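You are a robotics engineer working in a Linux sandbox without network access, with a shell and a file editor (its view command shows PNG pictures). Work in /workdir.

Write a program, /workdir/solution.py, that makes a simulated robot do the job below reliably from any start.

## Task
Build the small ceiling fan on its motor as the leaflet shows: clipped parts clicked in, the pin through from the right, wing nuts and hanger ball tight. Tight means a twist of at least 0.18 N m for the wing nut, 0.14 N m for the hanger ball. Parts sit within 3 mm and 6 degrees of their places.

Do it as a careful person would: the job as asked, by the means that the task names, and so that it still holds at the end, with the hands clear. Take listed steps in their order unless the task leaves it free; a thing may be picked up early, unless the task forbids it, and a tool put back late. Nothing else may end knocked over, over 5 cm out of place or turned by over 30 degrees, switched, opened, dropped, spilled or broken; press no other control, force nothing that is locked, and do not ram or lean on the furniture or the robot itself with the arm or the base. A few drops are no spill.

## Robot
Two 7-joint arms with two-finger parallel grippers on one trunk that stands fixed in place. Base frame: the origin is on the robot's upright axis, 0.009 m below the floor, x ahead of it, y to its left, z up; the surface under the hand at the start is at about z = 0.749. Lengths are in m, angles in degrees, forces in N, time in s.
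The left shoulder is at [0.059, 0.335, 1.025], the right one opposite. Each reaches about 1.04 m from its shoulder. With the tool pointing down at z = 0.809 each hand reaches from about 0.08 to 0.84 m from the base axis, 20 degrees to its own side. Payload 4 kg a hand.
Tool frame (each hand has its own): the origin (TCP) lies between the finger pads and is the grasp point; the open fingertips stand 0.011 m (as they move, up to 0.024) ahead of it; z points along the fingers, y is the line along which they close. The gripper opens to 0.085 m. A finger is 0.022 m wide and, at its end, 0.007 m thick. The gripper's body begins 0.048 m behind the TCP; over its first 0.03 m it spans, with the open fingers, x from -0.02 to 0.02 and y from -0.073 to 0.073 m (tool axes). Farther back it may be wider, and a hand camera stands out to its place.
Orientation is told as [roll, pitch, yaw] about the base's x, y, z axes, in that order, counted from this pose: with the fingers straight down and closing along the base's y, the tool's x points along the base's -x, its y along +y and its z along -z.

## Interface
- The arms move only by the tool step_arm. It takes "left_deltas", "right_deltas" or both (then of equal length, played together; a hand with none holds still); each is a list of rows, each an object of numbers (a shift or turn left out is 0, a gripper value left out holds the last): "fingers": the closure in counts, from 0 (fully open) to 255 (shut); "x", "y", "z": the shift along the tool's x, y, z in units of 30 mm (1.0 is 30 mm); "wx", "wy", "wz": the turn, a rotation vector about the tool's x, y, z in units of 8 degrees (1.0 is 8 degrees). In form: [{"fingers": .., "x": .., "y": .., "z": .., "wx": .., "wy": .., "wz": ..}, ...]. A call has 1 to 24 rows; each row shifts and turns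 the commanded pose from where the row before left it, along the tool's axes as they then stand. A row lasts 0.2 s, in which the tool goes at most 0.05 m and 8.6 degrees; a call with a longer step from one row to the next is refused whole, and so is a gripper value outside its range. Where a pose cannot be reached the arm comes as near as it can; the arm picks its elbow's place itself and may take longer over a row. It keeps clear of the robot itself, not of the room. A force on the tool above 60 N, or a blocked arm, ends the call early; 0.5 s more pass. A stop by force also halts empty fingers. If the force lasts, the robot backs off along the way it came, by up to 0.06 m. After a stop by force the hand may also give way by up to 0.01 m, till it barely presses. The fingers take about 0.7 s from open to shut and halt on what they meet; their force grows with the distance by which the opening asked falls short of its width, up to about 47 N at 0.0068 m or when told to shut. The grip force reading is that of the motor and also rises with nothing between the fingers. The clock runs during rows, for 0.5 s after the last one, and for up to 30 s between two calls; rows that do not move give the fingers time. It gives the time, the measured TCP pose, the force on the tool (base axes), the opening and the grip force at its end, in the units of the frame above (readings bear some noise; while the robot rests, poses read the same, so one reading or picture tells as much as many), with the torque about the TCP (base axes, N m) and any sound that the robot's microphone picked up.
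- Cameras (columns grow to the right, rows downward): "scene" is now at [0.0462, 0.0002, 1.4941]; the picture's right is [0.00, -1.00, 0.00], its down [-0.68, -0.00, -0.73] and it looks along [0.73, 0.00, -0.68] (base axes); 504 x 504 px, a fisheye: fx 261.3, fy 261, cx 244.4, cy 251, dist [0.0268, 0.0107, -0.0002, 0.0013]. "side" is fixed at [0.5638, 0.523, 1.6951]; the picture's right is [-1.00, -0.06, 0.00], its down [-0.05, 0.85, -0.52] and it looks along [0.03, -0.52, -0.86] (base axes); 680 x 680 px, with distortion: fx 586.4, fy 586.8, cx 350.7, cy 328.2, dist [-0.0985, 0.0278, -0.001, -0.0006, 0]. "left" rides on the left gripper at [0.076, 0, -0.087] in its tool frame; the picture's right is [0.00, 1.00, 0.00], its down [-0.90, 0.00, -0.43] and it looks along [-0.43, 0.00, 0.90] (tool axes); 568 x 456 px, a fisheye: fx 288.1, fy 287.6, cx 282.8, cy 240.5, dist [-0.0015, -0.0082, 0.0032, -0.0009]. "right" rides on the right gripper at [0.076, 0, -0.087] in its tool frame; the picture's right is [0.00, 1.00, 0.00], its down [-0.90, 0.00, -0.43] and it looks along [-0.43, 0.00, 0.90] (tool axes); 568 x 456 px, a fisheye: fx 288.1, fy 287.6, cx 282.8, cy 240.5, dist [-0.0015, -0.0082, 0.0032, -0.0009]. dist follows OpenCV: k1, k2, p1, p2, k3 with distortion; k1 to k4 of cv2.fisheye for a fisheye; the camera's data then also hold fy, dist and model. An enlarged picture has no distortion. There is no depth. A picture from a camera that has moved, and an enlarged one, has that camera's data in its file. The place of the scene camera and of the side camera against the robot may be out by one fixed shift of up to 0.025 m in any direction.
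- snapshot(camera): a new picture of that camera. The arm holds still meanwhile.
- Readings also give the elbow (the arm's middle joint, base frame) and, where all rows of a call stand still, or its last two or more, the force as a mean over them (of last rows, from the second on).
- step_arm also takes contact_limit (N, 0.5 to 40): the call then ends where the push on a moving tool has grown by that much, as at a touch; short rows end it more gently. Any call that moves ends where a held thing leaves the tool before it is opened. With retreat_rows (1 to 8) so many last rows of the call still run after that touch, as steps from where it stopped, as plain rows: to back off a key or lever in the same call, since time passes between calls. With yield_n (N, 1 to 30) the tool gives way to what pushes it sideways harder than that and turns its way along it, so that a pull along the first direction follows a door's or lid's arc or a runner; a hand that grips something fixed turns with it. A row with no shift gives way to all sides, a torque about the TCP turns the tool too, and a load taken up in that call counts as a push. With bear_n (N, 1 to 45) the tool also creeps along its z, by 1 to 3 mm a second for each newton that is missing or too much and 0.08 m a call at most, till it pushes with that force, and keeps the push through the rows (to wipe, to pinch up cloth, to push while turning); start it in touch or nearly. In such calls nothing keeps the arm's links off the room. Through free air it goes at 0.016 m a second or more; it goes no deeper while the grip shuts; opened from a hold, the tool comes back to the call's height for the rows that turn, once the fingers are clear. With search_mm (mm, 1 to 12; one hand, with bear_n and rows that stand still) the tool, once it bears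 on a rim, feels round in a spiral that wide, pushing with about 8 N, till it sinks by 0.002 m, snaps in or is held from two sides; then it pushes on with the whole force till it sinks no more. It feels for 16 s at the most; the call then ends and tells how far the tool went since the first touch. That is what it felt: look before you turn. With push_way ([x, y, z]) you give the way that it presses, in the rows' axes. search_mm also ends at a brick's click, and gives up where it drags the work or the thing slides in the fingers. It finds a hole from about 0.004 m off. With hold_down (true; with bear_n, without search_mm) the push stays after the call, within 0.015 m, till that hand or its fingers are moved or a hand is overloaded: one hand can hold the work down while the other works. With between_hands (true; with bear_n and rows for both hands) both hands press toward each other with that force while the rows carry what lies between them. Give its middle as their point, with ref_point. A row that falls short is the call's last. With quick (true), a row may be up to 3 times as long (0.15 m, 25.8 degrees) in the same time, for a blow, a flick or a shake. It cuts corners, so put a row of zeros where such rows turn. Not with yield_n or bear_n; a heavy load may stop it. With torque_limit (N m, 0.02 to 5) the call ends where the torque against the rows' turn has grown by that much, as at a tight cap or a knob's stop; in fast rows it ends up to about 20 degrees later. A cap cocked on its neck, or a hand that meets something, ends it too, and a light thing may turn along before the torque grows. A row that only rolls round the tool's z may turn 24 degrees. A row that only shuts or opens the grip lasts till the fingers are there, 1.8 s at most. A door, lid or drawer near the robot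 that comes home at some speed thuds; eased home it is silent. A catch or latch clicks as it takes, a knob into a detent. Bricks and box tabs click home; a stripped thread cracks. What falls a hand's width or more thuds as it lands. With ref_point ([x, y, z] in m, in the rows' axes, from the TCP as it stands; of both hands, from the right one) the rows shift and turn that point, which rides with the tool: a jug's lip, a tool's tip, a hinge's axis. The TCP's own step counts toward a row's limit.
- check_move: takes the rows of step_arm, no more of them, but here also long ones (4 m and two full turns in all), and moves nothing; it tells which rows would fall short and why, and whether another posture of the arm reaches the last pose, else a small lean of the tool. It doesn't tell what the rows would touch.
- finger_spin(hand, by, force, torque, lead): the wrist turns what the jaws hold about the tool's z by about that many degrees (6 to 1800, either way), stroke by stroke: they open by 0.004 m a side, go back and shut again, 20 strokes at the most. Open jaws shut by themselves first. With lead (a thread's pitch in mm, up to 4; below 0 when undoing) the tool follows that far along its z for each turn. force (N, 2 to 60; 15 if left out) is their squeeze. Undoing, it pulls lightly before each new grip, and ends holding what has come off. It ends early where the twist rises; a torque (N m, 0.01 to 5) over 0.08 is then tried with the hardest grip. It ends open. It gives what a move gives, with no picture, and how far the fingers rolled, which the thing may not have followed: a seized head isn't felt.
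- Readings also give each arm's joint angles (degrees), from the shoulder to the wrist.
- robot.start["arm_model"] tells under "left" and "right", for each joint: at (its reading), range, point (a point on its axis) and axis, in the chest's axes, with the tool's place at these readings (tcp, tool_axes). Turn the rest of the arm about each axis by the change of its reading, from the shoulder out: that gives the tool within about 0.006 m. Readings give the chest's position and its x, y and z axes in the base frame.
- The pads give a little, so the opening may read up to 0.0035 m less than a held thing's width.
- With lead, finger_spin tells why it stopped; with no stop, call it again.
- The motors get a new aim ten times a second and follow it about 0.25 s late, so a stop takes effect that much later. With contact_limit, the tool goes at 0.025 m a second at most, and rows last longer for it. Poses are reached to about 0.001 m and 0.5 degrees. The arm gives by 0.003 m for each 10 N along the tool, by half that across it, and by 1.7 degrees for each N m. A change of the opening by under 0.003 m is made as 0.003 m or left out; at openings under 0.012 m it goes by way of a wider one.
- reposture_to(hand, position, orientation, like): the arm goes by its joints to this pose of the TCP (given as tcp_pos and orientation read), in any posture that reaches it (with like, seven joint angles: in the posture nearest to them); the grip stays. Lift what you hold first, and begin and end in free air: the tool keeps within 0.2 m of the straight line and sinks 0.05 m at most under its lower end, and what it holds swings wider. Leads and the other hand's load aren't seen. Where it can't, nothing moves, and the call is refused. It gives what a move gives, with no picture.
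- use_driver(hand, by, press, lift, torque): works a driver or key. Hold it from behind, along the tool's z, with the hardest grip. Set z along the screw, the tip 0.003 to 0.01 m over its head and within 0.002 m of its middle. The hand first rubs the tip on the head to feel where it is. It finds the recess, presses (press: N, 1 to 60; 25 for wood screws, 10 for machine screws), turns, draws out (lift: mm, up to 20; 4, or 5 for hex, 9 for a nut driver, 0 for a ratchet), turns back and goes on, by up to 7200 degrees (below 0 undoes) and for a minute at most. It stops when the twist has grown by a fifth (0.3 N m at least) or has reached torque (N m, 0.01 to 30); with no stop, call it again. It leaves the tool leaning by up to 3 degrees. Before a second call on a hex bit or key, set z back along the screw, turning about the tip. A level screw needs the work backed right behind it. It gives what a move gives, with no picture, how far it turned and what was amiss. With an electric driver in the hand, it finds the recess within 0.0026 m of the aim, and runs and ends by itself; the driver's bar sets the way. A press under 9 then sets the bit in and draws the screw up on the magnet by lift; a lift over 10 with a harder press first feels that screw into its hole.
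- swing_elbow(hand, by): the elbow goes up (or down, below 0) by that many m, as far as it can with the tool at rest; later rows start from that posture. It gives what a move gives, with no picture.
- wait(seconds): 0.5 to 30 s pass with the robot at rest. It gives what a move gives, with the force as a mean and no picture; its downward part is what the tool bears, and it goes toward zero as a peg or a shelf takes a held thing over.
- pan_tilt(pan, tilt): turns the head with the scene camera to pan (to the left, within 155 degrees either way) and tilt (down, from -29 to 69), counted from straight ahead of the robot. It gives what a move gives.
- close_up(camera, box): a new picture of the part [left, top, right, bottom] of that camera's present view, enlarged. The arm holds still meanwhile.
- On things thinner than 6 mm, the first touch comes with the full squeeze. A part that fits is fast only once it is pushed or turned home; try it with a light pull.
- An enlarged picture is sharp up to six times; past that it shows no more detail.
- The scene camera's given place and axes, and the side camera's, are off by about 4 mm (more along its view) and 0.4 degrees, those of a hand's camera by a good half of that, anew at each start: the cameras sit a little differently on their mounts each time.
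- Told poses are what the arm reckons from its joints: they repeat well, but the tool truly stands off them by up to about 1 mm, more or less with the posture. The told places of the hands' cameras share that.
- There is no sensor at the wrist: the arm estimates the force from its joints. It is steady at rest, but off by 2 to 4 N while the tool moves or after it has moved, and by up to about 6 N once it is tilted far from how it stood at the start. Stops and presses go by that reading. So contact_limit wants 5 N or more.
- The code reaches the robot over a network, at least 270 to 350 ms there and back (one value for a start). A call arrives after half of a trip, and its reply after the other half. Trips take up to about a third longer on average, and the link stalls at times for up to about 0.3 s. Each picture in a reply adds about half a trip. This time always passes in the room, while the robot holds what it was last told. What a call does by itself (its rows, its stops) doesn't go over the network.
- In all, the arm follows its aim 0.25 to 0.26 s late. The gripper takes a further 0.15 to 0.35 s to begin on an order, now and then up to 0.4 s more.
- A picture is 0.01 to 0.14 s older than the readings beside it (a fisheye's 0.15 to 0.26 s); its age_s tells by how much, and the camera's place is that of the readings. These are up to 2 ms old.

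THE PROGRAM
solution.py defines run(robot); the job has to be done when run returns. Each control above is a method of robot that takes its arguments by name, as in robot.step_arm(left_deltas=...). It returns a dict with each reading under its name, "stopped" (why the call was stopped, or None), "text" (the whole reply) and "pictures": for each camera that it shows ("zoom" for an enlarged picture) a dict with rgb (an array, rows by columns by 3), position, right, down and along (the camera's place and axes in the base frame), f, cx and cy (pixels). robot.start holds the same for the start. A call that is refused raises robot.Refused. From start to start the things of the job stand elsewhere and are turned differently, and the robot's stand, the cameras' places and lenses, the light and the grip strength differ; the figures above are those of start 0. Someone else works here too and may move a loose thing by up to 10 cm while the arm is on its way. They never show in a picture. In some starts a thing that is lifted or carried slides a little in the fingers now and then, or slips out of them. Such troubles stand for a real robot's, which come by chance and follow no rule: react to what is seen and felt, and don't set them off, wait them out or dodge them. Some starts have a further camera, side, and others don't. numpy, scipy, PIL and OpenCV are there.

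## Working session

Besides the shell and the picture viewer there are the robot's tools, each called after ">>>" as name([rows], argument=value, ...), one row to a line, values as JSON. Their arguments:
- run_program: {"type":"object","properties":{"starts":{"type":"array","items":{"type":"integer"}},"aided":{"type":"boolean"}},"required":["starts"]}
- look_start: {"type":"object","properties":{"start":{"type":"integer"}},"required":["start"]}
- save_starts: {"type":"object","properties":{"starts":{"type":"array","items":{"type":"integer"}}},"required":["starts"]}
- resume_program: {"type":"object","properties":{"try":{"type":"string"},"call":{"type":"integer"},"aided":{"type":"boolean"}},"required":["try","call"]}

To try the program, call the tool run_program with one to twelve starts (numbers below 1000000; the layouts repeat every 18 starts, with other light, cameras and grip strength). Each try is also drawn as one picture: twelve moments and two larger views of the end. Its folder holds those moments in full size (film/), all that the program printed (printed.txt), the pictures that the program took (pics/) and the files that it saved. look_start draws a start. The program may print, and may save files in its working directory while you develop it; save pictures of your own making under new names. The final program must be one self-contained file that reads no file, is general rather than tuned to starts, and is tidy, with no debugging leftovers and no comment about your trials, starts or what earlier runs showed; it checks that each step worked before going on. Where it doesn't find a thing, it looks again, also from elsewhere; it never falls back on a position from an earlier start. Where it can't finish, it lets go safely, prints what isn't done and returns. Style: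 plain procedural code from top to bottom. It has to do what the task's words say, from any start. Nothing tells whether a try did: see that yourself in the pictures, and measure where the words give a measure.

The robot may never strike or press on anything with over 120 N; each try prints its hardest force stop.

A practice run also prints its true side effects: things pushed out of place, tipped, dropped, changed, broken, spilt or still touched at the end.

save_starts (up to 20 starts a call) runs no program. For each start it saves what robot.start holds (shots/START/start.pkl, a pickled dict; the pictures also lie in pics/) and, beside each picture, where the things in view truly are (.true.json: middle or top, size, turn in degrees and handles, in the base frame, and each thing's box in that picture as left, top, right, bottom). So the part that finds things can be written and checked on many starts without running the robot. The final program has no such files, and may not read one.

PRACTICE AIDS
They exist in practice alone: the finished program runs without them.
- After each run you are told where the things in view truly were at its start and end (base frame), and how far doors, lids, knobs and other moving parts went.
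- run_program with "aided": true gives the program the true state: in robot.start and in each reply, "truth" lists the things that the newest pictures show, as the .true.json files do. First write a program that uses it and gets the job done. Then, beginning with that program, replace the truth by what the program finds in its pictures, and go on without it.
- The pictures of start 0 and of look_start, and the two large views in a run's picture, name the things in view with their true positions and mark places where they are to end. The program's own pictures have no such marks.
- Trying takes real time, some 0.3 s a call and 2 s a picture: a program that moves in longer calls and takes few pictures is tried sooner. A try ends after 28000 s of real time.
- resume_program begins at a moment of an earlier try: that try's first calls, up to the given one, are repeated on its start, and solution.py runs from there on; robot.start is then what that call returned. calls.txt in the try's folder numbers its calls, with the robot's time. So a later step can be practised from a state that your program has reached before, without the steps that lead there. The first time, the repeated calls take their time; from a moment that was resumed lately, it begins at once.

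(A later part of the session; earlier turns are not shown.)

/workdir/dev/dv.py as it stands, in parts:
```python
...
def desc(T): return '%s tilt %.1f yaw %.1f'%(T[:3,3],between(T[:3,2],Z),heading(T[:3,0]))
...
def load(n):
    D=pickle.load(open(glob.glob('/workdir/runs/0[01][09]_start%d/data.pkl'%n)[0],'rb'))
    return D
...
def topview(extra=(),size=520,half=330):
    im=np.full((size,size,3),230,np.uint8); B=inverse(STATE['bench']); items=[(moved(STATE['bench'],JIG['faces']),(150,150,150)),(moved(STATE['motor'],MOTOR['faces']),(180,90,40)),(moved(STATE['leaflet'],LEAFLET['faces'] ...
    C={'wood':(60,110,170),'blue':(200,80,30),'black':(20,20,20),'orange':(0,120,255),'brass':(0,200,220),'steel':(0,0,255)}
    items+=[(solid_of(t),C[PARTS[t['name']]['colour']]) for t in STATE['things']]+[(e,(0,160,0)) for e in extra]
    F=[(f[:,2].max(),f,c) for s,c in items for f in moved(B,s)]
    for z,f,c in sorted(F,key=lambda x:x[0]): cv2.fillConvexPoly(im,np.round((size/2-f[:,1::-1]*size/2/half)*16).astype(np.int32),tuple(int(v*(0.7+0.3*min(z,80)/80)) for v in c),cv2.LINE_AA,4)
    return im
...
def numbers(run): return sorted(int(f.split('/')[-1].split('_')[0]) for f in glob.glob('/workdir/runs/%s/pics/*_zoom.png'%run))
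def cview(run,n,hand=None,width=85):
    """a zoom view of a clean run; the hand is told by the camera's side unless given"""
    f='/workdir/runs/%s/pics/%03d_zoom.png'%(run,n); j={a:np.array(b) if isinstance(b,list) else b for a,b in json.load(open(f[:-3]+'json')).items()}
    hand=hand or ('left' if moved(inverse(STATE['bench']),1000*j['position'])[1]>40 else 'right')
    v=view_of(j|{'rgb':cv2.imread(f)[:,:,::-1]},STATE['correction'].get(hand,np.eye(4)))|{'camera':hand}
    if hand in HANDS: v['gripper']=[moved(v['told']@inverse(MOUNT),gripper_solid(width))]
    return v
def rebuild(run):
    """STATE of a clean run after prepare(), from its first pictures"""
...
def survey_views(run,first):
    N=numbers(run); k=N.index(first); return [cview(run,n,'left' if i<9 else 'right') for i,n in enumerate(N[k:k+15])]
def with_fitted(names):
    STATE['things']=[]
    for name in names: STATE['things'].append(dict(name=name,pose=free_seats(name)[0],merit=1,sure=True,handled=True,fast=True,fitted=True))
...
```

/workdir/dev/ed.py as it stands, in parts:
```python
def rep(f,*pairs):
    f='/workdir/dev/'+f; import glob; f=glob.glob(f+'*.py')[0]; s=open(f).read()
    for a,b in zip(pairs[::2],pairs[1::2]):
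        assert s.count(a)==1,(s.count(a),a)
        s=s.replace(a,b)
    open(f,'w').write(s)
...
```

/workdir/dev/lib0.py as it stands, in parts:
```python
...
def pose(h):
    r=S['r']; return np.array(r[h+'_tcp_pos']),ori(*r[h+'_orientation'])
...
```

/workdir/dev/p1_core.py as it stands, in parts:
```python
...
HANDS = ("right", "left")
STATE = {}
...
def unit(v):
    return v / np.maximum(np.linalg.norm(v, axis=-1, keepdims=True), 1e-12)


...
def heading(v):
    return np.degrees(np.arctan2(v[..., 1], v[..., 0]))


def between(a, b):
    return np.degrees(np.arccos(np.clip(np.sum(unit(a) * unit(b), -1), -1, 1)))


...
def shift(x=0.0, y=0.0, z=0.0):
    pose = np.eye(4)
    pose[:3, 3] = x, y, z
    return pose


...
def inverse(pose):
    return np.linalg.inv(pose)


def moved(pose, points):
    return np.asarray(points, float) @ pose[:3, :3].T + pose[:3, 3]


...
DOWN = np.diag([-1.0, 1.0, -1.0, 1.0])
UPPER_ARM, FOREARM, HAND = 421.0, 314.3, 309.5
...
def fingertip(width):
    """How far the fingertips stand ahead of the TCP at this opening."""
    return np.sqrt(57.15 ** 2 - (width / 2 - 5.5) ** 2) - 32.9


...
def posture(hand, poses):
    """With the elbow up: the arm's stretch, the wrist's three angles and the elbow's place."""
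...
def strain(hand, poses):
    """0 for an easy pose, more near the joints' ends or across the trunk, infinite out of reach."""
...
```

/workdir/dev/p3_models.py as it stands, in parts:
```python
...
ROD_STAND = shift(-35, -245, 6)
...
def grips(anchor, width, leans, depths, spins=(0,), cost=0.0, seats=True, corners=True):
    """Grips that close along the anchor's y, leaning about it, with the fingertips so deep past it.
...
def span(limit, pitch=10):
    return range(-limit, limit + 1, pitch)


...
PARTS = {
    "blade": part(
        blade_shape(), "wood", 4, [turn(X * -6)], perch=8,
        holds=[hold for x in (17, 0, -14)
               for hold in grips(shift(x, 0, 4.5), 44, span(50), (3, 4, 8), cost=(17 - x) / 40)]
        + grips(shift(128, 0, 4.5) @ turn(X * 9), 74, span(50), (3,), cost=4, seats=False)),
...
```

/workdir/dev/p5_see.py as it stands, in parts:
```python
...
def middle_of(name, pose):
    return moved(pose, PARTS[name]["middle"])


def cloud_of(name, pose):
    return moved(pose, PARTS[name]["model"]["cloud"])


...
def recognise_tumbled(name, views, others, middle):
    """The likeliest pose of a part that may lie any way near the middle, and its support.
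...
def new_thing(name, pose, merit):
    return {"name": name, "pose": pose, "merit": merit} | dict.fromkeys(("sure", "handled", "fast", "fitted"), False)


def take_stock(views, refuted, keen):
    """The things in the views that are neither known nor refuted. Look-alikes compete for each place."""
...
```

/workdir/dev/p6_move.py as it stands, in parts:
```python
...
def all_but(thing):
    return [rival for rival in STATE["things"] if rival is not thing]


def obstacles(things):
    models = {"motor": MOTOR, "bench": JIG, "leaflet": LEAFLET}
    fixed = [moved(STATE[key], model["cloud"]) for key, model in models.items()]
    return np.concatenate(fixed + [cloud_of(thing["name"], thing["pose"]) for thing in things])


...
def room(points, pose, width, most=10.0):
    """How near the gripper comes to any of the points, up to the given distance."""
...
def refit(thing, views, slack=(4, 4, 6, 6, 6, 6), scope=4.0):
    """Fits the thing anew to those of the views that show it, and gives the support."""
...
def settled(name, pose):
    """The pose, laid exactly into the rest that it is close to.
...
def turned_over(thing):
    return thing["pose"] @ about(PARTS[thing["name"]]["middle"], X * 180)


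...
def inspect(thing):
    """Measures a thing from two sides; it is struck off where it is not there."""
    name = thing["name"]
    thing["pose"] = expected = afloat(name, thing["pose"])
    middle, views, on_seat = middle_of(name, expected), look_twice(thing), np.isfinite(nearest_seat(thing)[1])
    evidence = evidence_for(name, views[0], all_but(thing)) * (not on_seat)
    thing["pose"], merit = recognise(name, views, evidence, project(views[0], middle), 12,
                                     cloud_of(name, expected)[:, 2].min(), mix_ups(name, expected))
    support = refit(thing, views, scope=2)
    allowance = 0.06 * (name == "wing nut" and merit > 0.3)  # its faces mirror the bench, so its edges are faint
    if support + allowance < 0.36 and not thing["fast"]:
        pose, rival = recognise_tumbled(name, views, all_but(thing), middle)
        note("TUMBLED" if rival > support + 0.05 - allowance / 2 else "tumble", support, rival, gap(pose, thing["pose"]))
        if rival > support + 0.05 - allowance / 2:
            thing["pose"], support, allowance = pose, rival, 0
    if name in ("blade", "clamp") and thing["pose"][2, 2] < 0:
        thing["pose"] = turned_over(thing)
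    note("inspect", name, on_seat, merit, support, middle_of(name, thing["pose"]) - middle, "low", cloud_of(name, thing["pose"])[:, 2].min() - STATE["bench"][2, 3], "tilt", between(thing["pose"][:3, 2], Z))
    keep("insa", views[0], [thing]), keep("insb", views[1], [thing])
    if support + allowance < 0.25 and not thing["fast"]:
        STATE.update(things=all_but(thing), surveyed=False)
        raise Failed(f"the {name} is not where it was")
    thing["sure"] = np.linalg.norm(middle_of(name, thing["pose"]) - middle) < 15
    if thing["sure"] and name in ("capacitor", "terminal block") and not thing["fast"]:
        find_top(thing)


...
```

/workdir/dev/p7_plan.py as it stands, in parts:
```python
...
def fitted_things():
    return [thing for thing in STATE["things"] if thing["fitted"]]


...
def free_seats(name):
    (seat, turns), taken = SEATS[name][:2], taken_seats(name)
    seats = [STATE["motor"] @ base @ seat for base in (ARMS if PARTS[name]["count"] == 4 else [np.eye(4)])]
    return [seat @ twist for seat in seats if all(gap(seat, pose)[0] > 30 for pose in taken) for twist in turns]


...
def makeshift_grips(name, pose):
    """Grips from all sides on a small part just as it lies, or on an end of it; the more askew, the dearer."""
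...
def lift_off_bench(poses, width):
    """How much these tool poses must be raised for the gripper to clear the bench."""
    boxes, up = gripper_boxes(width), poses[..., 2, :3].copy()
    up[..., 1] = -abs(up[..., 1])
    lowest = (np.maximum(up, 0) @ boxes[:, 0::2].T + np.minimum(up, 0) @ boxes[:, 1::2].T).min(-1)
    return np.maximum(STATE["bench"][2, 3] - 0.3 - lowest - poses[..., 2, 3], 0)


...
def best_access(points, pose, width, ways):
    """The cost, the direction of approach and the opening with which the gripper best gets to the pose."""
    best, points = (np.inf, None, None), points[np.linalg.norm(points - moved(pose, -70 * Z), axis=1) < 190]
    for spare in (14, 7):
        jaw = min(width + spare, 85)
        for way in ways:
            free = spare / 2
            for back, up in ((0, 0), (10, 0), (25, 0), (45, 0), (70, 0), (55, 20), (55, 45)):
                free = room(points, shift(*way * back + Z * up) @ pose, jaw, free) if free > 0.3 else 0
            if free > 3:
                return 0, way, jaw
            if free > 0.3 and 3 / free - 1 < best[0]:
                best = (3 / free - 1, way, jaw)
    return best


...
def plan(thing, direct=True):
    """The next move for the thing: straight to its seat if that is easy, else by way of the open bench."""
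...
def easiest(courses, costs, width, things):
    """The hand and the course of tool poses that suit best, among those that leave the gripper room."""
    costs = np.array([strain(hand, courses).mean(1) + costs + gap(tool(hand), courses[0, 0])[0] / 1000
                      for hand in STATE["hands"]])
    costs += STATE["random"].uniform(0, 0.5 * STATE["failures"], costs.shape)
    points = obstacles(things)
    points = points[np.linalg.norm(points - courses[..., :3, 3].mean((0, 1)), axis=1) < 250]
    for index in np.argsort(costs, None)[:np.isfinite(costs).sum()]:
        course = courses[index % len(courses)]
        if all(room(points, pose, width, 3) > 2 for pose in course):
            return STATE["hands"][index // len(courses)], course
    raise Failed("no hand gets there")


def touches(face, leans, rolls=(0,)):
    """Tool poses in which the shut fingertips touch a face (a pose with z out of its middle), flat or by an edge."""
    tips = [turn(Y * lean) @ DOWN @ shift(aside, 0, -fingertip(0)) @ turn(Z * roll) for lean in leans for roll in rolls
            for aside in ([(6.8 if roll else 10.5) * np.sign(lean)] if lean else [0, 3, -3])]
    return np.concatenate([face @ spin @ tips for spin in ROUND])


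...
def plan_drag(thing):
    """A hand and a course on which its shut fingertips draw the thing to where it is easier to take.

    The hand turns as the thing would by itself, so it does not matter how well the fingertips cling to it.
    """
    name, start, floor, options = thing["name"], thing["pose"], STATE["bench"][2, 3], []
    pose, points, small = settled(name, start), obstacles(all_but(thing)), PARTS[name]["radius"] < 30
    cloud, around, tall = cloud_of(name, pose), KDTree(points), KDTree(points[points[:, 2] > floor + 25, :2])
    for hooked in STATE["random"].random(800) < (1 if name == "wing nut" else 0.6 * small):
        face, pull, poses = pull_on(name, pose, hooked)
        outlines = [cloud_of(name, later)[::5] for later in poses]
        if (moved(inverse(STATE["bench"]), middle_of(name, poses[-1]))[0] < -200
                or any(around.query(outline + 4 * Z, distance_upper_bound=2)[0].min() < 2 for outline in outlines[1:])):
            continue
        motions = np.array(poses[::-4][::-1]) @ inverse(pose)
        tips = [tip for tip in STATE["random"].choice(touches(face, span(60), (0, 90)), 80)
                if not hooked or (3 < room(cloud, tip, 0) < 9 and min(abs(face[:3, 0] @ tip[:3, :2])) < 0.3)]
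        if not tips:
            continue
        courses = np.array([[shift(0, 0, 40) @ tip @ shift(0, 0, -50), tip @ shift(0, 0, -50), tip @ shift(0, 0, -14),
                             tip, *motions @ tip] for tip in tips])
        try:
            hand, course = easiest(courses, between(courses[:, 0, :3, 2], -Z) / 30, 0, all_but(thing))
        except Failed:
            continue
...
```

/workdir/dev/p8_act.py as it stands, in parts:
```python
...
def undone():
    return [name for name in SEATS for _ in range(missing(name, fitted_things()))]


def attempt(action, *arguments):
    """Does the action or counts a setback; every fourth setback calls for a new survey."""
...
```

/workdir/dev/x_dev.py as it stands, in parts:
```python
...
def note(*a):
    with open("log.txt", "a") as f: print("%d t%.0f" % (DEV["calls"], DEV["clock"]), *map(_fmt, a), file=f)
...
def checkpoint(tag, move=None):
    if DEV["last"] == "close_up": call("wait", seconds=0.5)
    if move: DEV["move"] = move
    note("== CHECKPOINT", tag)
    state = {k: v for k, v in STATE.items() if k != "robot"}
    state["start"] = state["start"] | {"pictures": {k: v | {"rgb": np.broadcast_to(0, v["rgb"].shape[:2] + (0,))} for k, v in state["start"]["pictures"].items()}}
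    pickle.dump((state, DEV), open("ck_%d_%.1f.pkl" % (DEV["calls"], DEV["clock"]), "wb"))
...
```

View /workdir/my/a.png

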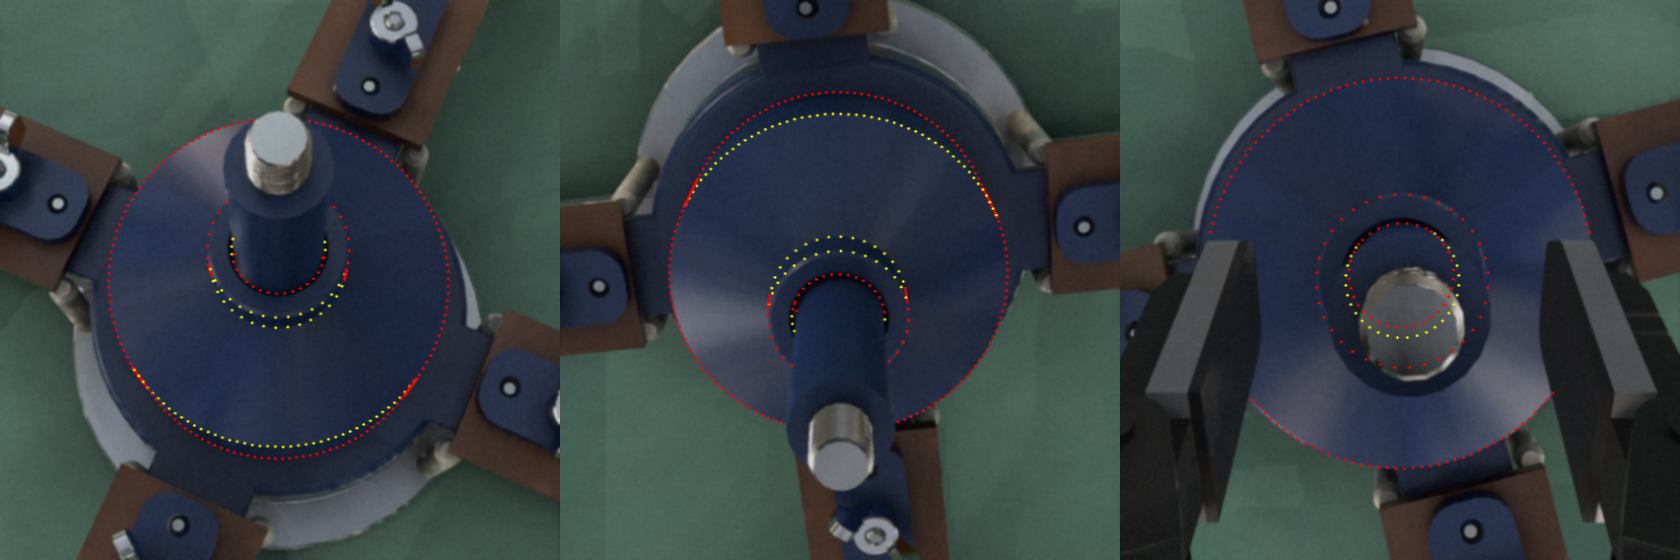

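```bash
cd /workdir; nproc; cat > dev/t_cover.py <<'E'
from dv import *
import os
r=sys.argv[1]
import io,contextlib
with contextlib.redirect_stdout(io.StringIO()): rebuild(r)
base=['terminal block','capacitor']+['blade']*4+['clamp']*4+['wing nut']*4+['downrod','pin']
N=numbers(r); J={n:json.load(open('/workdir/runs/%s/pics/%03d_zoom.json'%(r,n))) for n in N}
def ray(j): return 1000*np.array(j['position']),unit(np.array(j['along'])+(284-j['cx'])/j['f']*np.array(j['right'])+(284-j['cy'])/j['f']*np.array(j['down']))
out=[]; i=len(N)//2
while i<len(N)-1:
    (a,u),(b,v)=ray(J[N[i]]),ray(J[N[i+1]]); s,t=np.linalg.lstsq(np.c_[u,-v],b-a,rcond=None)[0]
    P=moved(inverse(STATE['motor']),(a+s*u+b+t*v)/2)
    if np.linalg.norm(a+s*u-b-t*v)<10 and 262<s<320 and 262<t<320 and np.hypot(*P[:2])<12 and J[N[i]]['f']>850 and J[N[i]]['f']<1300 and abs(J[N[i]]['f']-J[N[i+1]]['f'])<60:
        res=[]
        for name,extra in (('yoke cover',[]),('canopy',['yoke cover'])):
            with_fitted(base+extra); th=new_thing(name,free_seats(name)[0],1); STATE['things'].append(th); best=0
            for hand in HANDS:
                V=[cview(r,n,hand) for n in N[i:i+2]]; th['pose']=free_seats(name)[0]; best=max(best,refit(th,V,scope=2))
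            res.append(best)
        out.append('%d z%.0f %.2f/%.2f'%(N[i],P[2],*res)); i+=1
    i+=1
print(r,' | '.join(out))
E
cd dev; ls -d ../runs/067_* ../runs/063_* | xargs -n1 basename | OMP_NUM_THREADS=1 timeout 550 xargs -P4 -n1 python3 t_cover.py
```

```text
2
063_start186431 
063_start287189 
063_start255004 1738 z70 0.15/0.08 | 1768 z34 0.37/0.10 | 1784 z66 0.36/0.07 | 1827 z65 0.11/0.53
063_start260708 1585 z62 0.09/0.06 | 1676 z61 0.10/0.07 | 1715 z26 0.30/0.06 | 1737 z64 0.29/0.06 | 1772 z72 0.10/0.45 | 1788 z65 0.09/0.44
063_start376181 1276 z67 0.08/0.07 | 1350 z67 0.09/0.07 | 1385 z31 0.34/0.09 | 1401 z63 0.32/0.07 | 1442 z66 0.12/0.52
063_start343831 1332 z62 0.12/0.09 | 1499 z61 0.12/0.09 | 1534 z28 0.29/0.08 | 1553 z59 0.37/0.09 | 1598 z58 0.14/0.55
063_start399176 1367 z56 0.11/0.09 | 1413 z63 0.44/0.06 | 1456 z64 0.12/0.54
063_start410096 1288 z63 0.10/0.10 | 1324 z32 0.40/0.08 | 1346 z62 0.31/0.10 | 1386 z60 0.18/0.57
063_start400032 1469 z48 0.11/0.09 | 1513 z27 0.40/0.11 | 1535 z64 0.39/0.13 | 1577 z61 0.16/0.61
063_start471315 1297 z63 0.09/0.07 | 1368 z62 0.08/0.07 | 1402 z31 0.33/0.07 | 1422 z63 0.26/0.08 | 1464 z64 0.11/0.49
063_start867754 1483 z62 0.10/0.08 | 1525 z71 0.41/0.07 | 1566 z62 0.11/0.47
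067_start120129 1475 z63 0.12/0.08 | 1519 z59 0.47/0.08 | 1560 z60 0.16/0.52
063_start904693 1467 z65 0.10/0.08 | 1552 z64 0.11/0.10 | 1590 z28 0.32/0.09 | 1606 z63 0.34/0.10 | 1658 z64 0.17/0.56
067_start330683 1411 z63 0.09/0.07 | 1595 z62 0.08/0.07 | 1631 z33 0.33/0.10 | 1653 z63 0.28/0.07 | 1688 z75 0.10/0.48 | 1705 z65 0.11/0.42 | 1804 z66 0.10/0.46
067_start420804 1415 z63 0.09/0.08 | 1451 z27 0.38/0.09 | 1467 z62 0.41/0.07 | 1511 z62 0.09/0.49
067_start452439 1544 z64 0.08/0.05 | 1700 z61 0.07/0.07 | 1737 z31 0.29/0.08 | 1760 z60 0.20/0.04 | 1801 z60 0.08/0.32
067_start43342 1751 z61 0.07/0.06 | 1833 z56 0.09/0.08 | 1870 z29 0.29/0.08 | 1892 z62 0.27/0.08 | 1935 z60 0.12/0.47 | 2071 z63 0.13/0.49
067_start54576 1568 z63 0.08/0.08 | 1603 z27 0.36/0.05 | 1625 z64 0.27/0.10 | 1668 z63 0.09/0.51
067_start607435 1488 z52 0.08/0.07 | 1520 z24 0.37/0.09 | 1537 z62 0.30/0.06 | 1581 z60 0.11/0.49
067_start623658 1442 z63 0.10/0.09 | 1486 z62 0.38/0.09 | 1529 z62 0.09/0.50
067_start835231 1524 z64 0.07/0.06 | 1696 z63 0.11/0.08 | 1736 z62 0.32/0.10 | 1776 z60 0.12/0.56
067_start878108 1366 z62 0.12/0.09 | 1400 z29 0.32/0.10 | 1416 z63 0.34/0.07 | 1458 z63 0.12/0.38
067_start984639 1481 z62 0.08/0.05 | 1514 z30 0.24/0.05 | 2316 z29 0.26/0.06 | 2335 z68 0.23/0.06 | 2371 z75 0.07/0.41 | 2390 z63 0.07/0.40
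067_start971764 
```

```bash
cd /workdir; ./P <<'E'
from ed import *
rep('p6','''    support = refit(thing, views, scope=2)
''','''    support = refit(thing, views, scope=2) * (1.6 if name == "yoke cover" and on_seat else 1)  # blue on blue is faint
''')
E
grep -n "blue on blue" -B3 -A3 dev/p6_move.py
cat > solution.py <<'E'
def run(robot):
    for k, v in robot.start.items():
        if k.startswith("right") or k == "stopped":
            print(k, v)
    robot.snapshot(camera="right")
    robot.snapshot(camera="scene")
    robot.close_up(camera="scene", box=[170, 130, 430, 390])
E
```

```text
270-    evidence = evidence_for(name, views[0], all_but(thing)) * (not on_seat)
271-    thing["pose"], merit = recognise(name, views, evidence, project(views[0], middle), 12,
272-                                     cloud_of(name, expected)[:, 2].min(), mix_ups(name, expected))
273:    support = refit(thing, views, scope=2) * (1.6 if name == "yoke cover" and on_seat else 1)  # blue on blue is faint
274-    allowance = 0.06 * (name == "wing nut" and merit > 0.3)  # its faces mirror the bench, so its edges are faint
275-    if support + allowance < 0.36 and not thing["fast"]:
276-        pose, rival = recognise_tumbled(name, views, all_but(thing), middle)
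```

>>> resume_program(try="067_start43342", call=1127)

```text
start 43342: the program ran to its end; ended at 2243 s after 3 calls; force stops 0; side effects: cf nut0 is still touched; cf rod is still touched; picture: runs/068_start43342/film.png
truly, at the start (base frame, m): small blade middle [0.482, 0.211, 0.75], turned 81.0 degrees; blade clamp middle [0.782, -0.343, 0.761], turned 3.0 degrees; small blade middle [0.618, 0.24, 0.762], turned 88.0 degrees; blade clamp middle [0.773, -0.389, 0.761], turned -3.0 degrees; small blade middle [0.708, 0.237, 0.762], turned 88.0 degrees; blade clamp middle [0.774, -0.455, 0.761], turned -4.0 degrees; small blade middle [0.887, 0.24, 0.75], turned -125.0 degrees; blade clamp middle [0.773, -0.508, 0.761], turned -2.0 degrees; short downrod middle [0.625, -0.339, 0.812], turned -92.0 degrees; clevis pin middle [0.617, -0.275, 0.75], turned 75.0 degrees; yoke cover middle [0.495, -0.297, 0.772], turned -101.0 degrees; ceiling canopy middle [0.484, -0.472, 0.761], turned 146.0 degrees; wing nut middle [0.702, -0.322, 0.751], turned 70.0 degrees; wing nut middle [0.67, -0.273, 0.753], turned -8.0 degrees; wing nut middle [0.724, -0.448, 0.751], turned -93.0 degrees; wing nut middle [0.823, -0.557, 0.751], turned 140.0 degrees
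truly, at the end (base frame, m): small blade middle [0.774, -0.211, 0.799], turned -47.0 degrees; blade clamp middle [0.727, -0.16, 0.805], turned -48.0 degrees; small blade middle [0.784, 0.008, 0.799], turned 43.0 degrees; blade clamp middle [0.606, -0.153, 0.805], turned 43.0 degrees; small blade middle [0.566, 0.019, 0.799], turned 132.0 degrees; blade clamp middle [0.612, -0.032, 0.805], turned -48.0 degrees; small blade middle [0.555, -0.2, 0.799], turned -137.0 degrees; blade clamp middle [0.734, -0.038, 0.805], turned 42.0 degrees; short downrod middle [0.625, -0.339, 0.813], turned -92.0 degrees; clevis pin middle [0.617, -0.275, 0.75], turned 75.0 degrees; yoke cover middle [0.5, -0.094, 0.772], turned 149.0 degrees; ceiling canopy middle [0.484, -0.472, 0.761], turned 146.0 degrees; wing nut middle [0.709, -0.607, 0.773], turned 12.0 degrees; wing nut middle [0.727, -0.16, 0.817], turned -21.0 degrees; wing nut middle [0.724, -0.448, 0.751], turned -93.0 degrees; wing nut middle [0.823, -0.557, 0.751], turned 140.0 degrees
stopped stopped in row 4 (right hand): the arm was blocked; the commanded pose is now the measured one
right_tcp_pos [0.7043, -0.5919, 0.7812]
right_orientation [-0.5, 61.9, 101.7]
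right_contact_force [0.8, -0.8, 0.0]
right_torque [0.05, -0.08, 0.12]
right_grip_width 0.0314
right_finger_force 46.1
right_joint angles [29.5, 86.0, 66.3, 74.5, -7.9, 32.8, -86.9]
right_elbow [0.4301, -0.131, 1.049]
right joints allow a turn about the tool's z of [120.0, -310.0]
```

```bash
cd /workdir; cp solution.py dev/probe.py; cp bak/067/solution.py solution.py; ls runs | tail -2; ls runs/068*/pics
```

```text
067_start984639
068_start43342
1196_right.json
1196_right.png
1197_scene.json
1197_scene.png
1198_zoom.json
1198_zoom.png
```

```bash
cd /workdir; ./P <<'E'
from dv import *
rebuild('067_start43342')
T=shift(704.3,-591.9,781.2); T[:3,:3]=Rotation.from_euler('xyz',[-0.5,61.9,101.7],degrees=True).as_matrix(); T=T@DOWN
rod=cloud_of('downrod',STATE['bench']@ROD_STAND); top=rod[rod[:,2]>rod[:,2].max()-15]
L=moved(inverse(T),top); print(L.min(0),L.max(0)); print(room(rod,T,31,100)); print(T)
print(posture('right',T))
a=cv2.imread('/workdir/runs/068_start43342/pics/1198_zoom.png'); cv2.imwrite('/workdir/my/a.png',cv2.resize(a,(900,900),interpolation=cv2.INTER_CUBIC))
E
```

```text
[ -58.18   13.99 -281.55] [ -39.53   34.58 -261.55]
0.0
[[   0.1    -0.98    0.19  704.3 ]
 [  -0.46   -0.21   -0.86 -591.9 ]
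 [   0.88   -0.     -0.47  781.2 ]
 [   0.      0.      0.      1.  ]]Traceback (most recent call last):
  File "<stdin>", line 6, in <module>
  File "/workdir/dev/p1_core.py", line 136, in posture
    wrist = poses[..., :3, 3] - HAND * along - shoulder(hand)
                                               ~~~~~~~~^^^^^^
  File "/workdir/dev/p1_core.py", line 128, in shoulder
    start = STATE["start"]
            ~~~~~^^^^^^^^^
KeyError: 'start'
```

View /workdir/my/a.png

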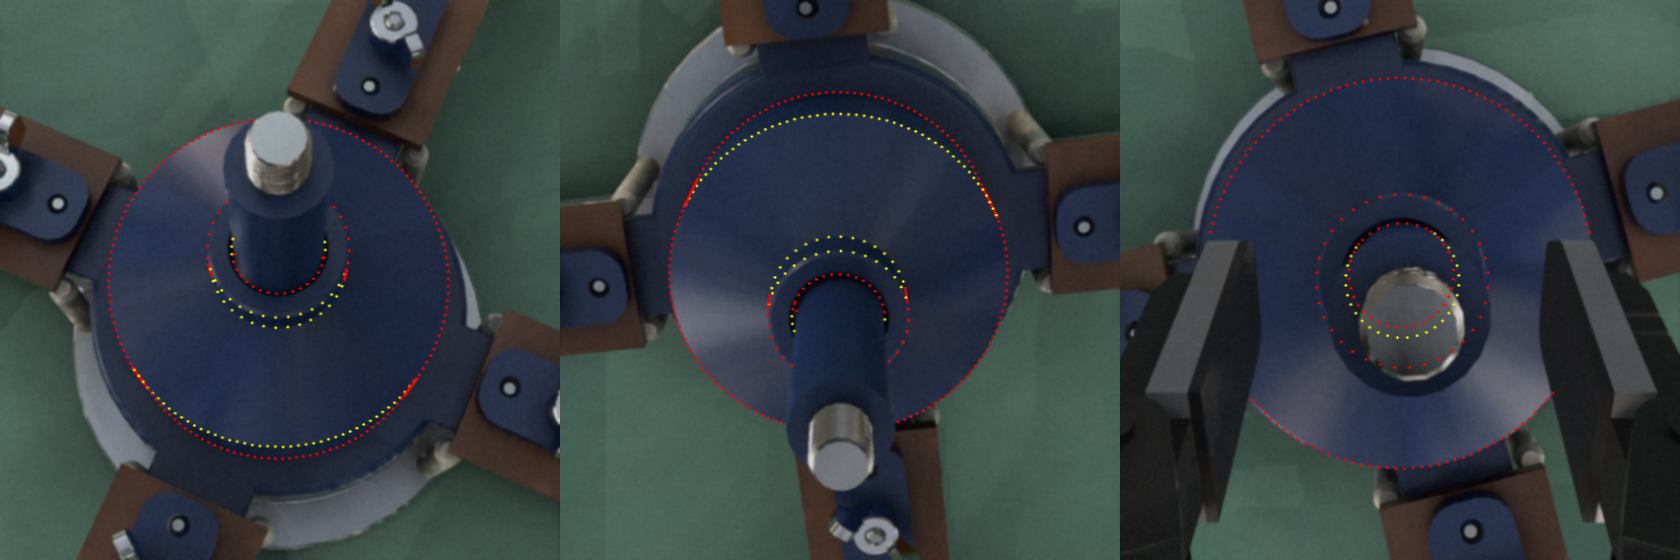

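```bash
cd /workdir; ./P <<'E'
from ed import *
rep('p7','''    best, points = (np.inf, None, None), points[np.linalg.norm(points - moved(pose, -70 * Z), axis=1) < 190]
''','''    near = [np.linalg.norm(points - moved(pose, -back * Z), axis=1) < 190 for back in (70, HAND)]
    best, points = (np.inf, None, None), points[np.any(near, 0)]
''','''    points = points[np.linalg.norm(points - courses[..., :3, 3].mean((0, 1)), axis=1) < 250]
''','''    near = np.linalg.norm(points - courses[..., :3, 3].mean((0, 1)), axis=1) < 250
    points = points[near | (points[:, 2] > STATE["bench"][2, 3] + 70)]
''')
E
python3 dev/near.py 067_start971764 760 -231 756 75 6 260 18 690
```

```text
48 [737, 741, 745, 753, 757, 778, 782, 787, 791, 795, 799, 832, 836, 840, 844, 848, 869, 873, 886, 890, 894, 898, 904, 908, 942, 946, 954, 958, 978, 982, 987, 991, 995, 999, 1012, 1018, 1022, 1026, 1058, 1063, 1067, 1071, 1075, 1079, 1104, 1108, 1113, 1117]
```

View /workdir/my/a.png

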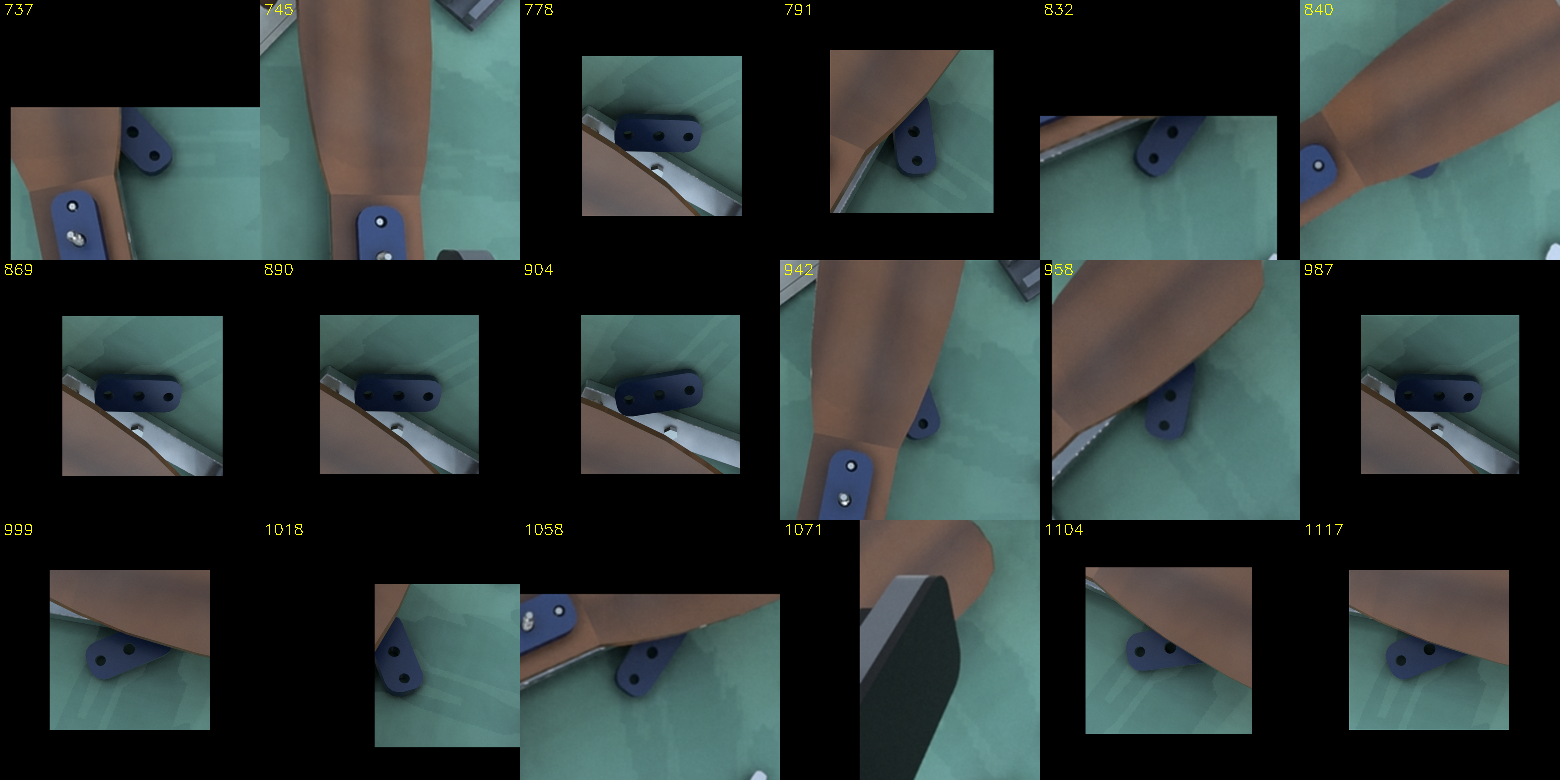

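>>> save_starts(starts=[971764])

```text
shots/971764: start.pkl, pics/000_scene.true.json, pics/000_right.true.json, pics/000_left.true.json, pics/000_side.true.json
```

```bash
cd /workdir; ./P <<'E'
from dv import *
r='067_start971764'; rebuild(r)
S=pickle.load(open('/workdir/shots/971764/start.pkl','rb')); STATE.update(start=S,reading=S,heard='')
with_fitted(['terminal block','capacitor']+['blade']*4)
for P in ([727,-160],[606,-154]):
    s=min(free_seats('clamp'),key=lambda s:np.linalg.norm(s[:2,3]-P)); STATE['things'].append(new_thing('clamp',s,1)|{'fitted':True})
V=survey_views(r,703); t0=time.time()
import io,contextlib
with contextlib.redirect_stdout(io.StringIO()):
    found=take_stock(V,[],False); STATE['things']+=found
    for t in found: refit(t,V)
for t in found: print(t['name'],round(t['merit'],2),desc(t['pose']))
STATE['things']=[t for t in STATE['things'] if t['fitted'] or np.linalg.norm(t['pose'][:2,3]-[760,-231])>30]
W=[cview(r,n,'right') for n in (778,782)]
p,s=recognise_tumbled('clamp',W,STATE['things'],np.array([760,-231,756.]))
t=new_thing('clamp',p,1)
if p[2,2]<0: t['pose']=turned_over(t)
STATE['things'].append(t); print(s,desc(t['pose']),desc(inverse(STATE['bench'])@t['pose']),desc(inverse(STATE['bench'])@settled('clamp',t['pose'])), PARTS['clamp']['radius'])
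pickle.dump(dict(STATE),open('/workdir/my/clampcase.pkl','wb'))
t0=time.time(); print(plan(t)['cost'],time.time()-t0)
cv2.imwrite('/workdir/my/a.png',topview(size=900,half=450))
E
```

```text
canopy 1.05 [ 481.88 -470.01  751.24] tilt 0.1 yaw 11.5
yoke cover 1.03 [510.17 -93.37 747.27] tilt 0.3 yaw 10.0
downrod 2.48 [ 622.03 -337.81  755.13] tilt 0.3 yaw -3.9
clamp 1.02 [ 770.92 -505.67  763.35] tilt 1.4 yaw 177.9
clamp 0.62 [ 753.76 -452.31  759.15] tilt 4.3 yaw -178.8
hanger ball 0.93 [ 615.28 -550.66  749.65] tilt 0.6 yaw 5.6
pin 1.05 [ 618.21 -265.99  755.73] tilt 14.5 yaw -108.4
wing nut 1.18 [ 691.52 -316.85  756.21] tilt 89.9 yaw 67.6
wing nut 1.14 [ 729.77 -446.62  757.08] tilt 92.3 yaw -31.7
wing nut 1.02 [ 815.22 -560.74  756.33] tilt 93.2 yaw -135.8
wing nut 0.89 [ 667.06 -270.8   750.49] tilt 4.2 yaw -97.5
0.3504477168686061 [ 758.92 -228.4   753.42] tilt 14.2 yaw 164.5 [  95.78 -129.58    5.09] tilt 14.2 yaw 166.8 [  95.78 -129.58    5.09] tilt 14.2 yaw 166.8 25.259025584173664
plan clamp {'hand': None, 'cost': inf, 'final': None, 'seats': None, 'width': None, 'take': None, 'put': None}
inf 48.724804162979126
```

View /workdir/my/a.png

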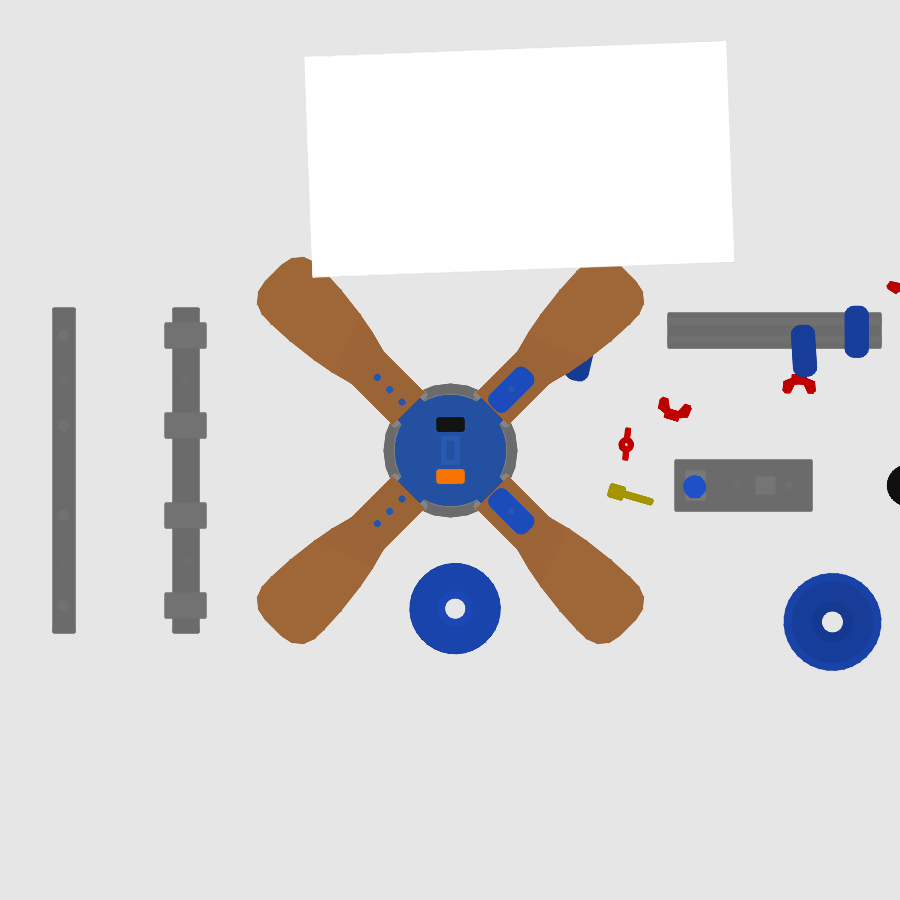

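```bash
cd /workdir; ./P <<'E'
from dv import *
STATE.update(pickle.load(open('/workdir/my/clampcase.pkl','rb')))
t=STATE['things'][-1]; pose=t['pose']; pts=obstacles(all_but(t)); pts=pts[np.linalg.norm(pts-pose[:3,3],axis=1)<380]; print(len(pts))
H=makeshift_grips('clamp',pose); print(len(H), sum(h['cost']>7 for h in H))
ok=[]
for h in H:
    p=pose@h['pose']; l=lift_off_bench(p,h['width'])
    if l>3 or not np.isfinite(strain('right',p)): continue
    p=shift(0,0,l)@p; r=room(pts,p,h['width']+7)
    if r>0: ok.append((round(float(l),1),h['width'],round(h['cost'],1),round(between(p[:3,2],-Z)),round(r,1),best_access(np.concatenate([pts,cloud_of('clamp',pose)]),p,h['width'],[Z,-p[:3,2],unit(-p[:3,2]*[1,1,.3])])[0]))
print(len(ok),np.array(ok)[:20])
print('own-frame end grips')
for x in (12,17,20):
  for lean in range(20,71,10):
    row=[]
    for h in grips(shift(x,0,5.5),22,(lean,),(3.5,)):
        p=pose@h['pose']; l=lift_off_bench(p,22); p=shift(0,0,l)@p
        row.append('l%.1f s%.0f r%.1f'%(l,min(strain('right',p),99),room(pts,p,29)))
    print(x,lean,round(between(p[:3,2],-Z)),row)
print('touches')
for x in (0,8,14,20):
    face=shift(*moved(pose,[x,0,6.5])); T=touches(face,span(60),(0,90)); T=T[np.isfinite(strain('right',T))]
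    g=[q for q in T if all(room(pts,a,0,3)>2 for a in (q,q@shift(0,0,-14),q@shift(0,0,-50),shift(0,0,40)@q@shift(0,0,-50)))]
    print(x,len(T),len(g),[(round(between(q[:3,2],-Z)),round(heading(q[:3,2]))) for q in g][:12])
E
```

```text
60484
828 520
0 []
own-frame end grips
12 20 30 ['l2.6 s99 r0.0', 'l5.9 s99 r0.0', 'l0.0 s99 r0.0', 'l2.6 s99 r0.0', 'l0.0 s99 r0.0', 'l5.9 s99 r0.0']
12 30 39 ['l3.9 s99 r0.0', 'l8.3 s99 r0.0', 'l0.0 s99 r0.0', 'l3.9 s99 r0.0', 'l0.0 s99 r0.0', 'l8.3 s99 r0.0']
12 40 48 ['l4.8 s99 r0.0', 'l10.2 s99 r0.0', 'l0.0 s99 r0.0', 'l4.8 s23 r0.0', 'l0.0 s23 r0.0', 'l10.2 s23 r0.0']
12 50 58 ['l5.5 s99 r0.0', 'l11.7 s99 r0.0', 'l0.0 s99 r0.0', 'l25.8 s21 r0.0', 'l19.7 s21 r0.0', 'l32.0 s21 r0.0']
12 60 68 ['l6.3 s99 r0.0', 'l13.0 s99 r0.0', 'l0.0 s99 r0.0', 'l48.6 s19 r0.0', 'l41.9 s20 r0.0', 'l55.4 s19 r0.0']
12 70 77 ['l25.4 s99 r0.0', 'l32.6 s99 r0.0', 'l18.3 s99 r0.0', 'l69.8 s17 r0.0', 'l62.6 s17 r0.0', 'l76.9 s17 r0.0']
17 20 30 ['l3.2 s99 r0.0', 'l6.6 s99 r0.0', 'l0.0 s99 r0.0', 'l3.2 s99 r0.0', 'l0.0 s99 r0.0', 'l6.6 s99 r0.0']
17 30 39 ['l4.5 s99 r0.0', 'l8.9 s99 r0.0', 'l0.0 s99 r0.0', 'l4.5 s99 r0.0', 'l0.0 s99 r0.0', 'l8.9 s99 r0.0']
17 40 48 ['l5.5 s99 r0.0', 'l10.8 s99 r0.0', 'l0.1 s99 r0.0', 'l5.5 s23 r0.0', 'l0.1 s23 r0.0', 'l10.8 s23 r0.0']
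17 50 58 ['l6.1 s99 r0.0', 'l12.3 s99 r0.0', 'l0.0 s99 r0.0', 'l26.4 s21 r0.0', 'l20.3 s21 r0.0', 'l32.6 s21 r0.0']
17 60 68 ['l6.9 s99 r0.0', 'l13.6 s99 r0.0', 'l0.1 s99 r0.0', 'l49.2 s19 r0.0', 'l42.5 s19 r0.0', 'l56.0 s19 r0.0']
17 70 77 ['l26.0 s99 r0.0', 'l33.2 s99 r0.0', 'l18.9 s99 r0.0', 'l70.4 s17 r0.0', 'l63.3 s17 r0.0', 'l77.5 s17 r0.0']
20 20 30 ['l3.6 s99 r0.0', 'l6.9 s99 r0.0', 'l0.2 s99 r0.0', 'l3.6 s99 r0.0', 'l0.2 s99 r0.0', 'l6.9 s99 r0.0']
20 30 39 ['l4.8 s99 r0.0', 'l9.3 s99 r0.0', 'l0.4 s99 r0.0', 'l4.8 s99 r0.0', 'l0.4 s99 r0.0', 'l9.3 s99 r0.0']
20 40 48 ['l5.8 s99 r0.0', 'l11.2 s99 r0.0', 'l0.5 s99 r0.0', 'l5.8 s23 r0.0', 'l0.5 s23 r0.0', 'l11.2 s23 r0.0']
20 50 58 ['l6.5 s99 r0.0', 'l12.7 s99 r0.0', 'l0.3 s99 r0.0', 'l26.8 s21 r0.0', 'l20.6 s21 r0.0', 'l33.0 s21 r0.0']
20 60 68 ['l7.2 s99 r0.0', 'l14.0 s99 r0.0', 'l0.5 s99 r0.0', 'l49.6 s19 r0.0', 'l42.8 s19 r0.0', 'l56.3 s19 r0.0']
20 70 77 ['l26.4 s99 r0.0', 'l33.5 s99 r0.0', 'l19.2 s99 r0.0', 'l70.8 s17 r0.0', 'l63.6 s17 r0.0', 'l77.9 s17 r0.0']
touches
0 383 0 []
8 392 0 []
14 404 1 [(40, 30)]
20 410 1 [(40, 30)]
```

```bash
cd /workdir; ./P <<'E'
from ed import *
rep('p7','''        tips = [tip for tip in STATE["random"].choice(touches(face, span(60), (0, 90)), 80)
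''','''        free = (tip for tip in random.permutation(touches(face, span(60), (0, 90))) if room(sparse, tip, 0, 3) > 2)
        tips = [tip for tip, _ in zip(free, range(80))
''','''    for hooked in STATE["random"].random(800) <''','''    sparse = points[around.query_ball_point(middle_of(name, pose), PARTS[name]["radius"] + 110)[::10]]
    for hooked in random.random(800) <''',
'''    name, start, floor, options = thing["name"], thing["pose"], STATE["bench"][2, 3], []
''','''    name, start, floor, random, options = thing["name"], thing["pose"], STATE["bench"][2, 3], STATE["random"], []
''')
E
cat dev/e12.py; cat dev/build.sh; cat Q; ./P <<'E'
from dv import *
import dv
dv.note=lambda *a:None
STATE.update(pickle.load(open('/workdir/my/clampcase.pkl','rb')))
t=STATE['things'][-1]; dv.plan=lambda t:{'cost':0}
for k in range(4):
    t0=time.time()
    try:
        h,c,p=plan_drag(t); print(h,moved(inverse(t['pose']),moved(c[3],Z*fingertip(0))),between(c[3][:3,2],-Z),heading(c[3][:3,2]),(p-t['pose'])[:3,3],time.time()-t0)
    except Failed as e: print(e,time.time()-t0)
L=[l.split() for l in open('/workdir/runs/067_start971764/calls.txt') if 'close_up' in l]; N=numbers('067_start971764')
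print([(n,l[0]) for n,l in zip(N,L) if 680<n<710 or 995<n<1025])
E
```

```text
def run(robot):
    clock, t0 = robot.start["clock"], time.time()
    case = min((("a", 2886.3), ("b", 1135.2), ("c", 2252.8)), key=lambda c: abs(c[1] - clock))[0]
    state, dev = pickle.load(open(glob.glob('/workdir/runs/064_start287189/ck_1324_*' if case == "b" else '/workdir/runs/064_start186431/ck_1127_*')[0], 'rb'))
    STATE.update(state, robot=robot, reading=robot.start, failures=1, tried=[], load=None)
    try:
        if case != "c":
            STATE.update(things=fitted_things(), surveyed=False)
        else:
            wedged = min(STATE["things"], key=lambda t: np.linalg.norm(middle_of(t["name"], t["pose"]) - moved(STATE["bench"], [35, 63, 6]))); wedged["fitted"] = True
        if case == "a":
            for arm in ARMS[1:]: STATE["things"].append(dict(name="wing nut", pose=STATE["motor"] @ arm @ SEATS["wing nut"][0], merit=1, sure=True, handled=True, fast=True, fitted=True))
        if case == "b":
            attempt(advance, "wing nut")
            for t in STATE["things"]:
                if t["name"] == "wing nut" and np.linalg.norm(t["pose"][:3, 3] - [556, -605, 738]) < 30: t["handled"] = True
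        goal = {"a": 0, "b": 3, "c": 1}[case]
        while STATE["failures"] < 10 and undone().count("wing nut") > goal and time.time() - t0 < 1200:
            attempt(advance, undone()[0]); checkpoint("step")
    except BaseException:
        note(traceback.format_exc())
    print(' \n' * 1200)
#!/bin/bash
cd /workdir/dev; cat p[0-9]*.py "$@" > ../solution.py; python3 -m py_compile ../solution.py
#!/bin/bash
# Q run start [from to]: terse log
V="joints\|CHECKPOINT\|   err \|stroke\|feel None\|STOPPED.*torque\|plan\|UNTANGLE\| motor \|gripped\| press \|SOUND heard snap${X:+\|$X}" W=${W:-130} /workdir/L "$@" | sed 's/^\([0-9]*\) t[0-9]* /\1 /; s/wing nut/nut/g; s/terminal block/block/g'
the clamp can be neither taken nor drawn out 87.36373090744019
right [ 6.99  1.73 10.11] 29.999999999999993 30.636100235584653 [-26.95 -49.24   0.  ] 86.8342068195343
right [ 7.72 -5.39 11.61] 39.99999999999999 29.938214440910887 [-16.92 -11.52   0.  ] 95.86278486251831
right [12.18 -0.72 10.07] 29.999999999999993 44.25712520396849 [-33.04 -29.88   0.  ] 92.65272879600525
[(685, '629'), (690, '633'), (695, '638'), (703, '646'), (999, '933'), (1012, '946'), (1018, '951'), (1022, '955')]
```

```bash
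cd /workdir; cat > dev/e13.py <<'E'

def run(robot):
    t0 = time.time()
    STATE.update(pickle.load(open('/workdir/my/clampcase.pkl', 'rb')), robot=robot, reading=robot.start, failures=1, tried=[], load=None)
    STATE.update(things=fitted_things(), surveyed=False)
    try:
        while STATE["failures"] < 12 and undone().count("clamp") > 1 and time.time() - t0 < 1500:
            attempt(advance, undone()[0]); checkpoint("step")
    except BaseException:
        note(traceback.format_exc())
    print(' \n' * 1200)
E
cd dev; ./build.sh x_dev.py e13.py
```

```text
(no output)
```

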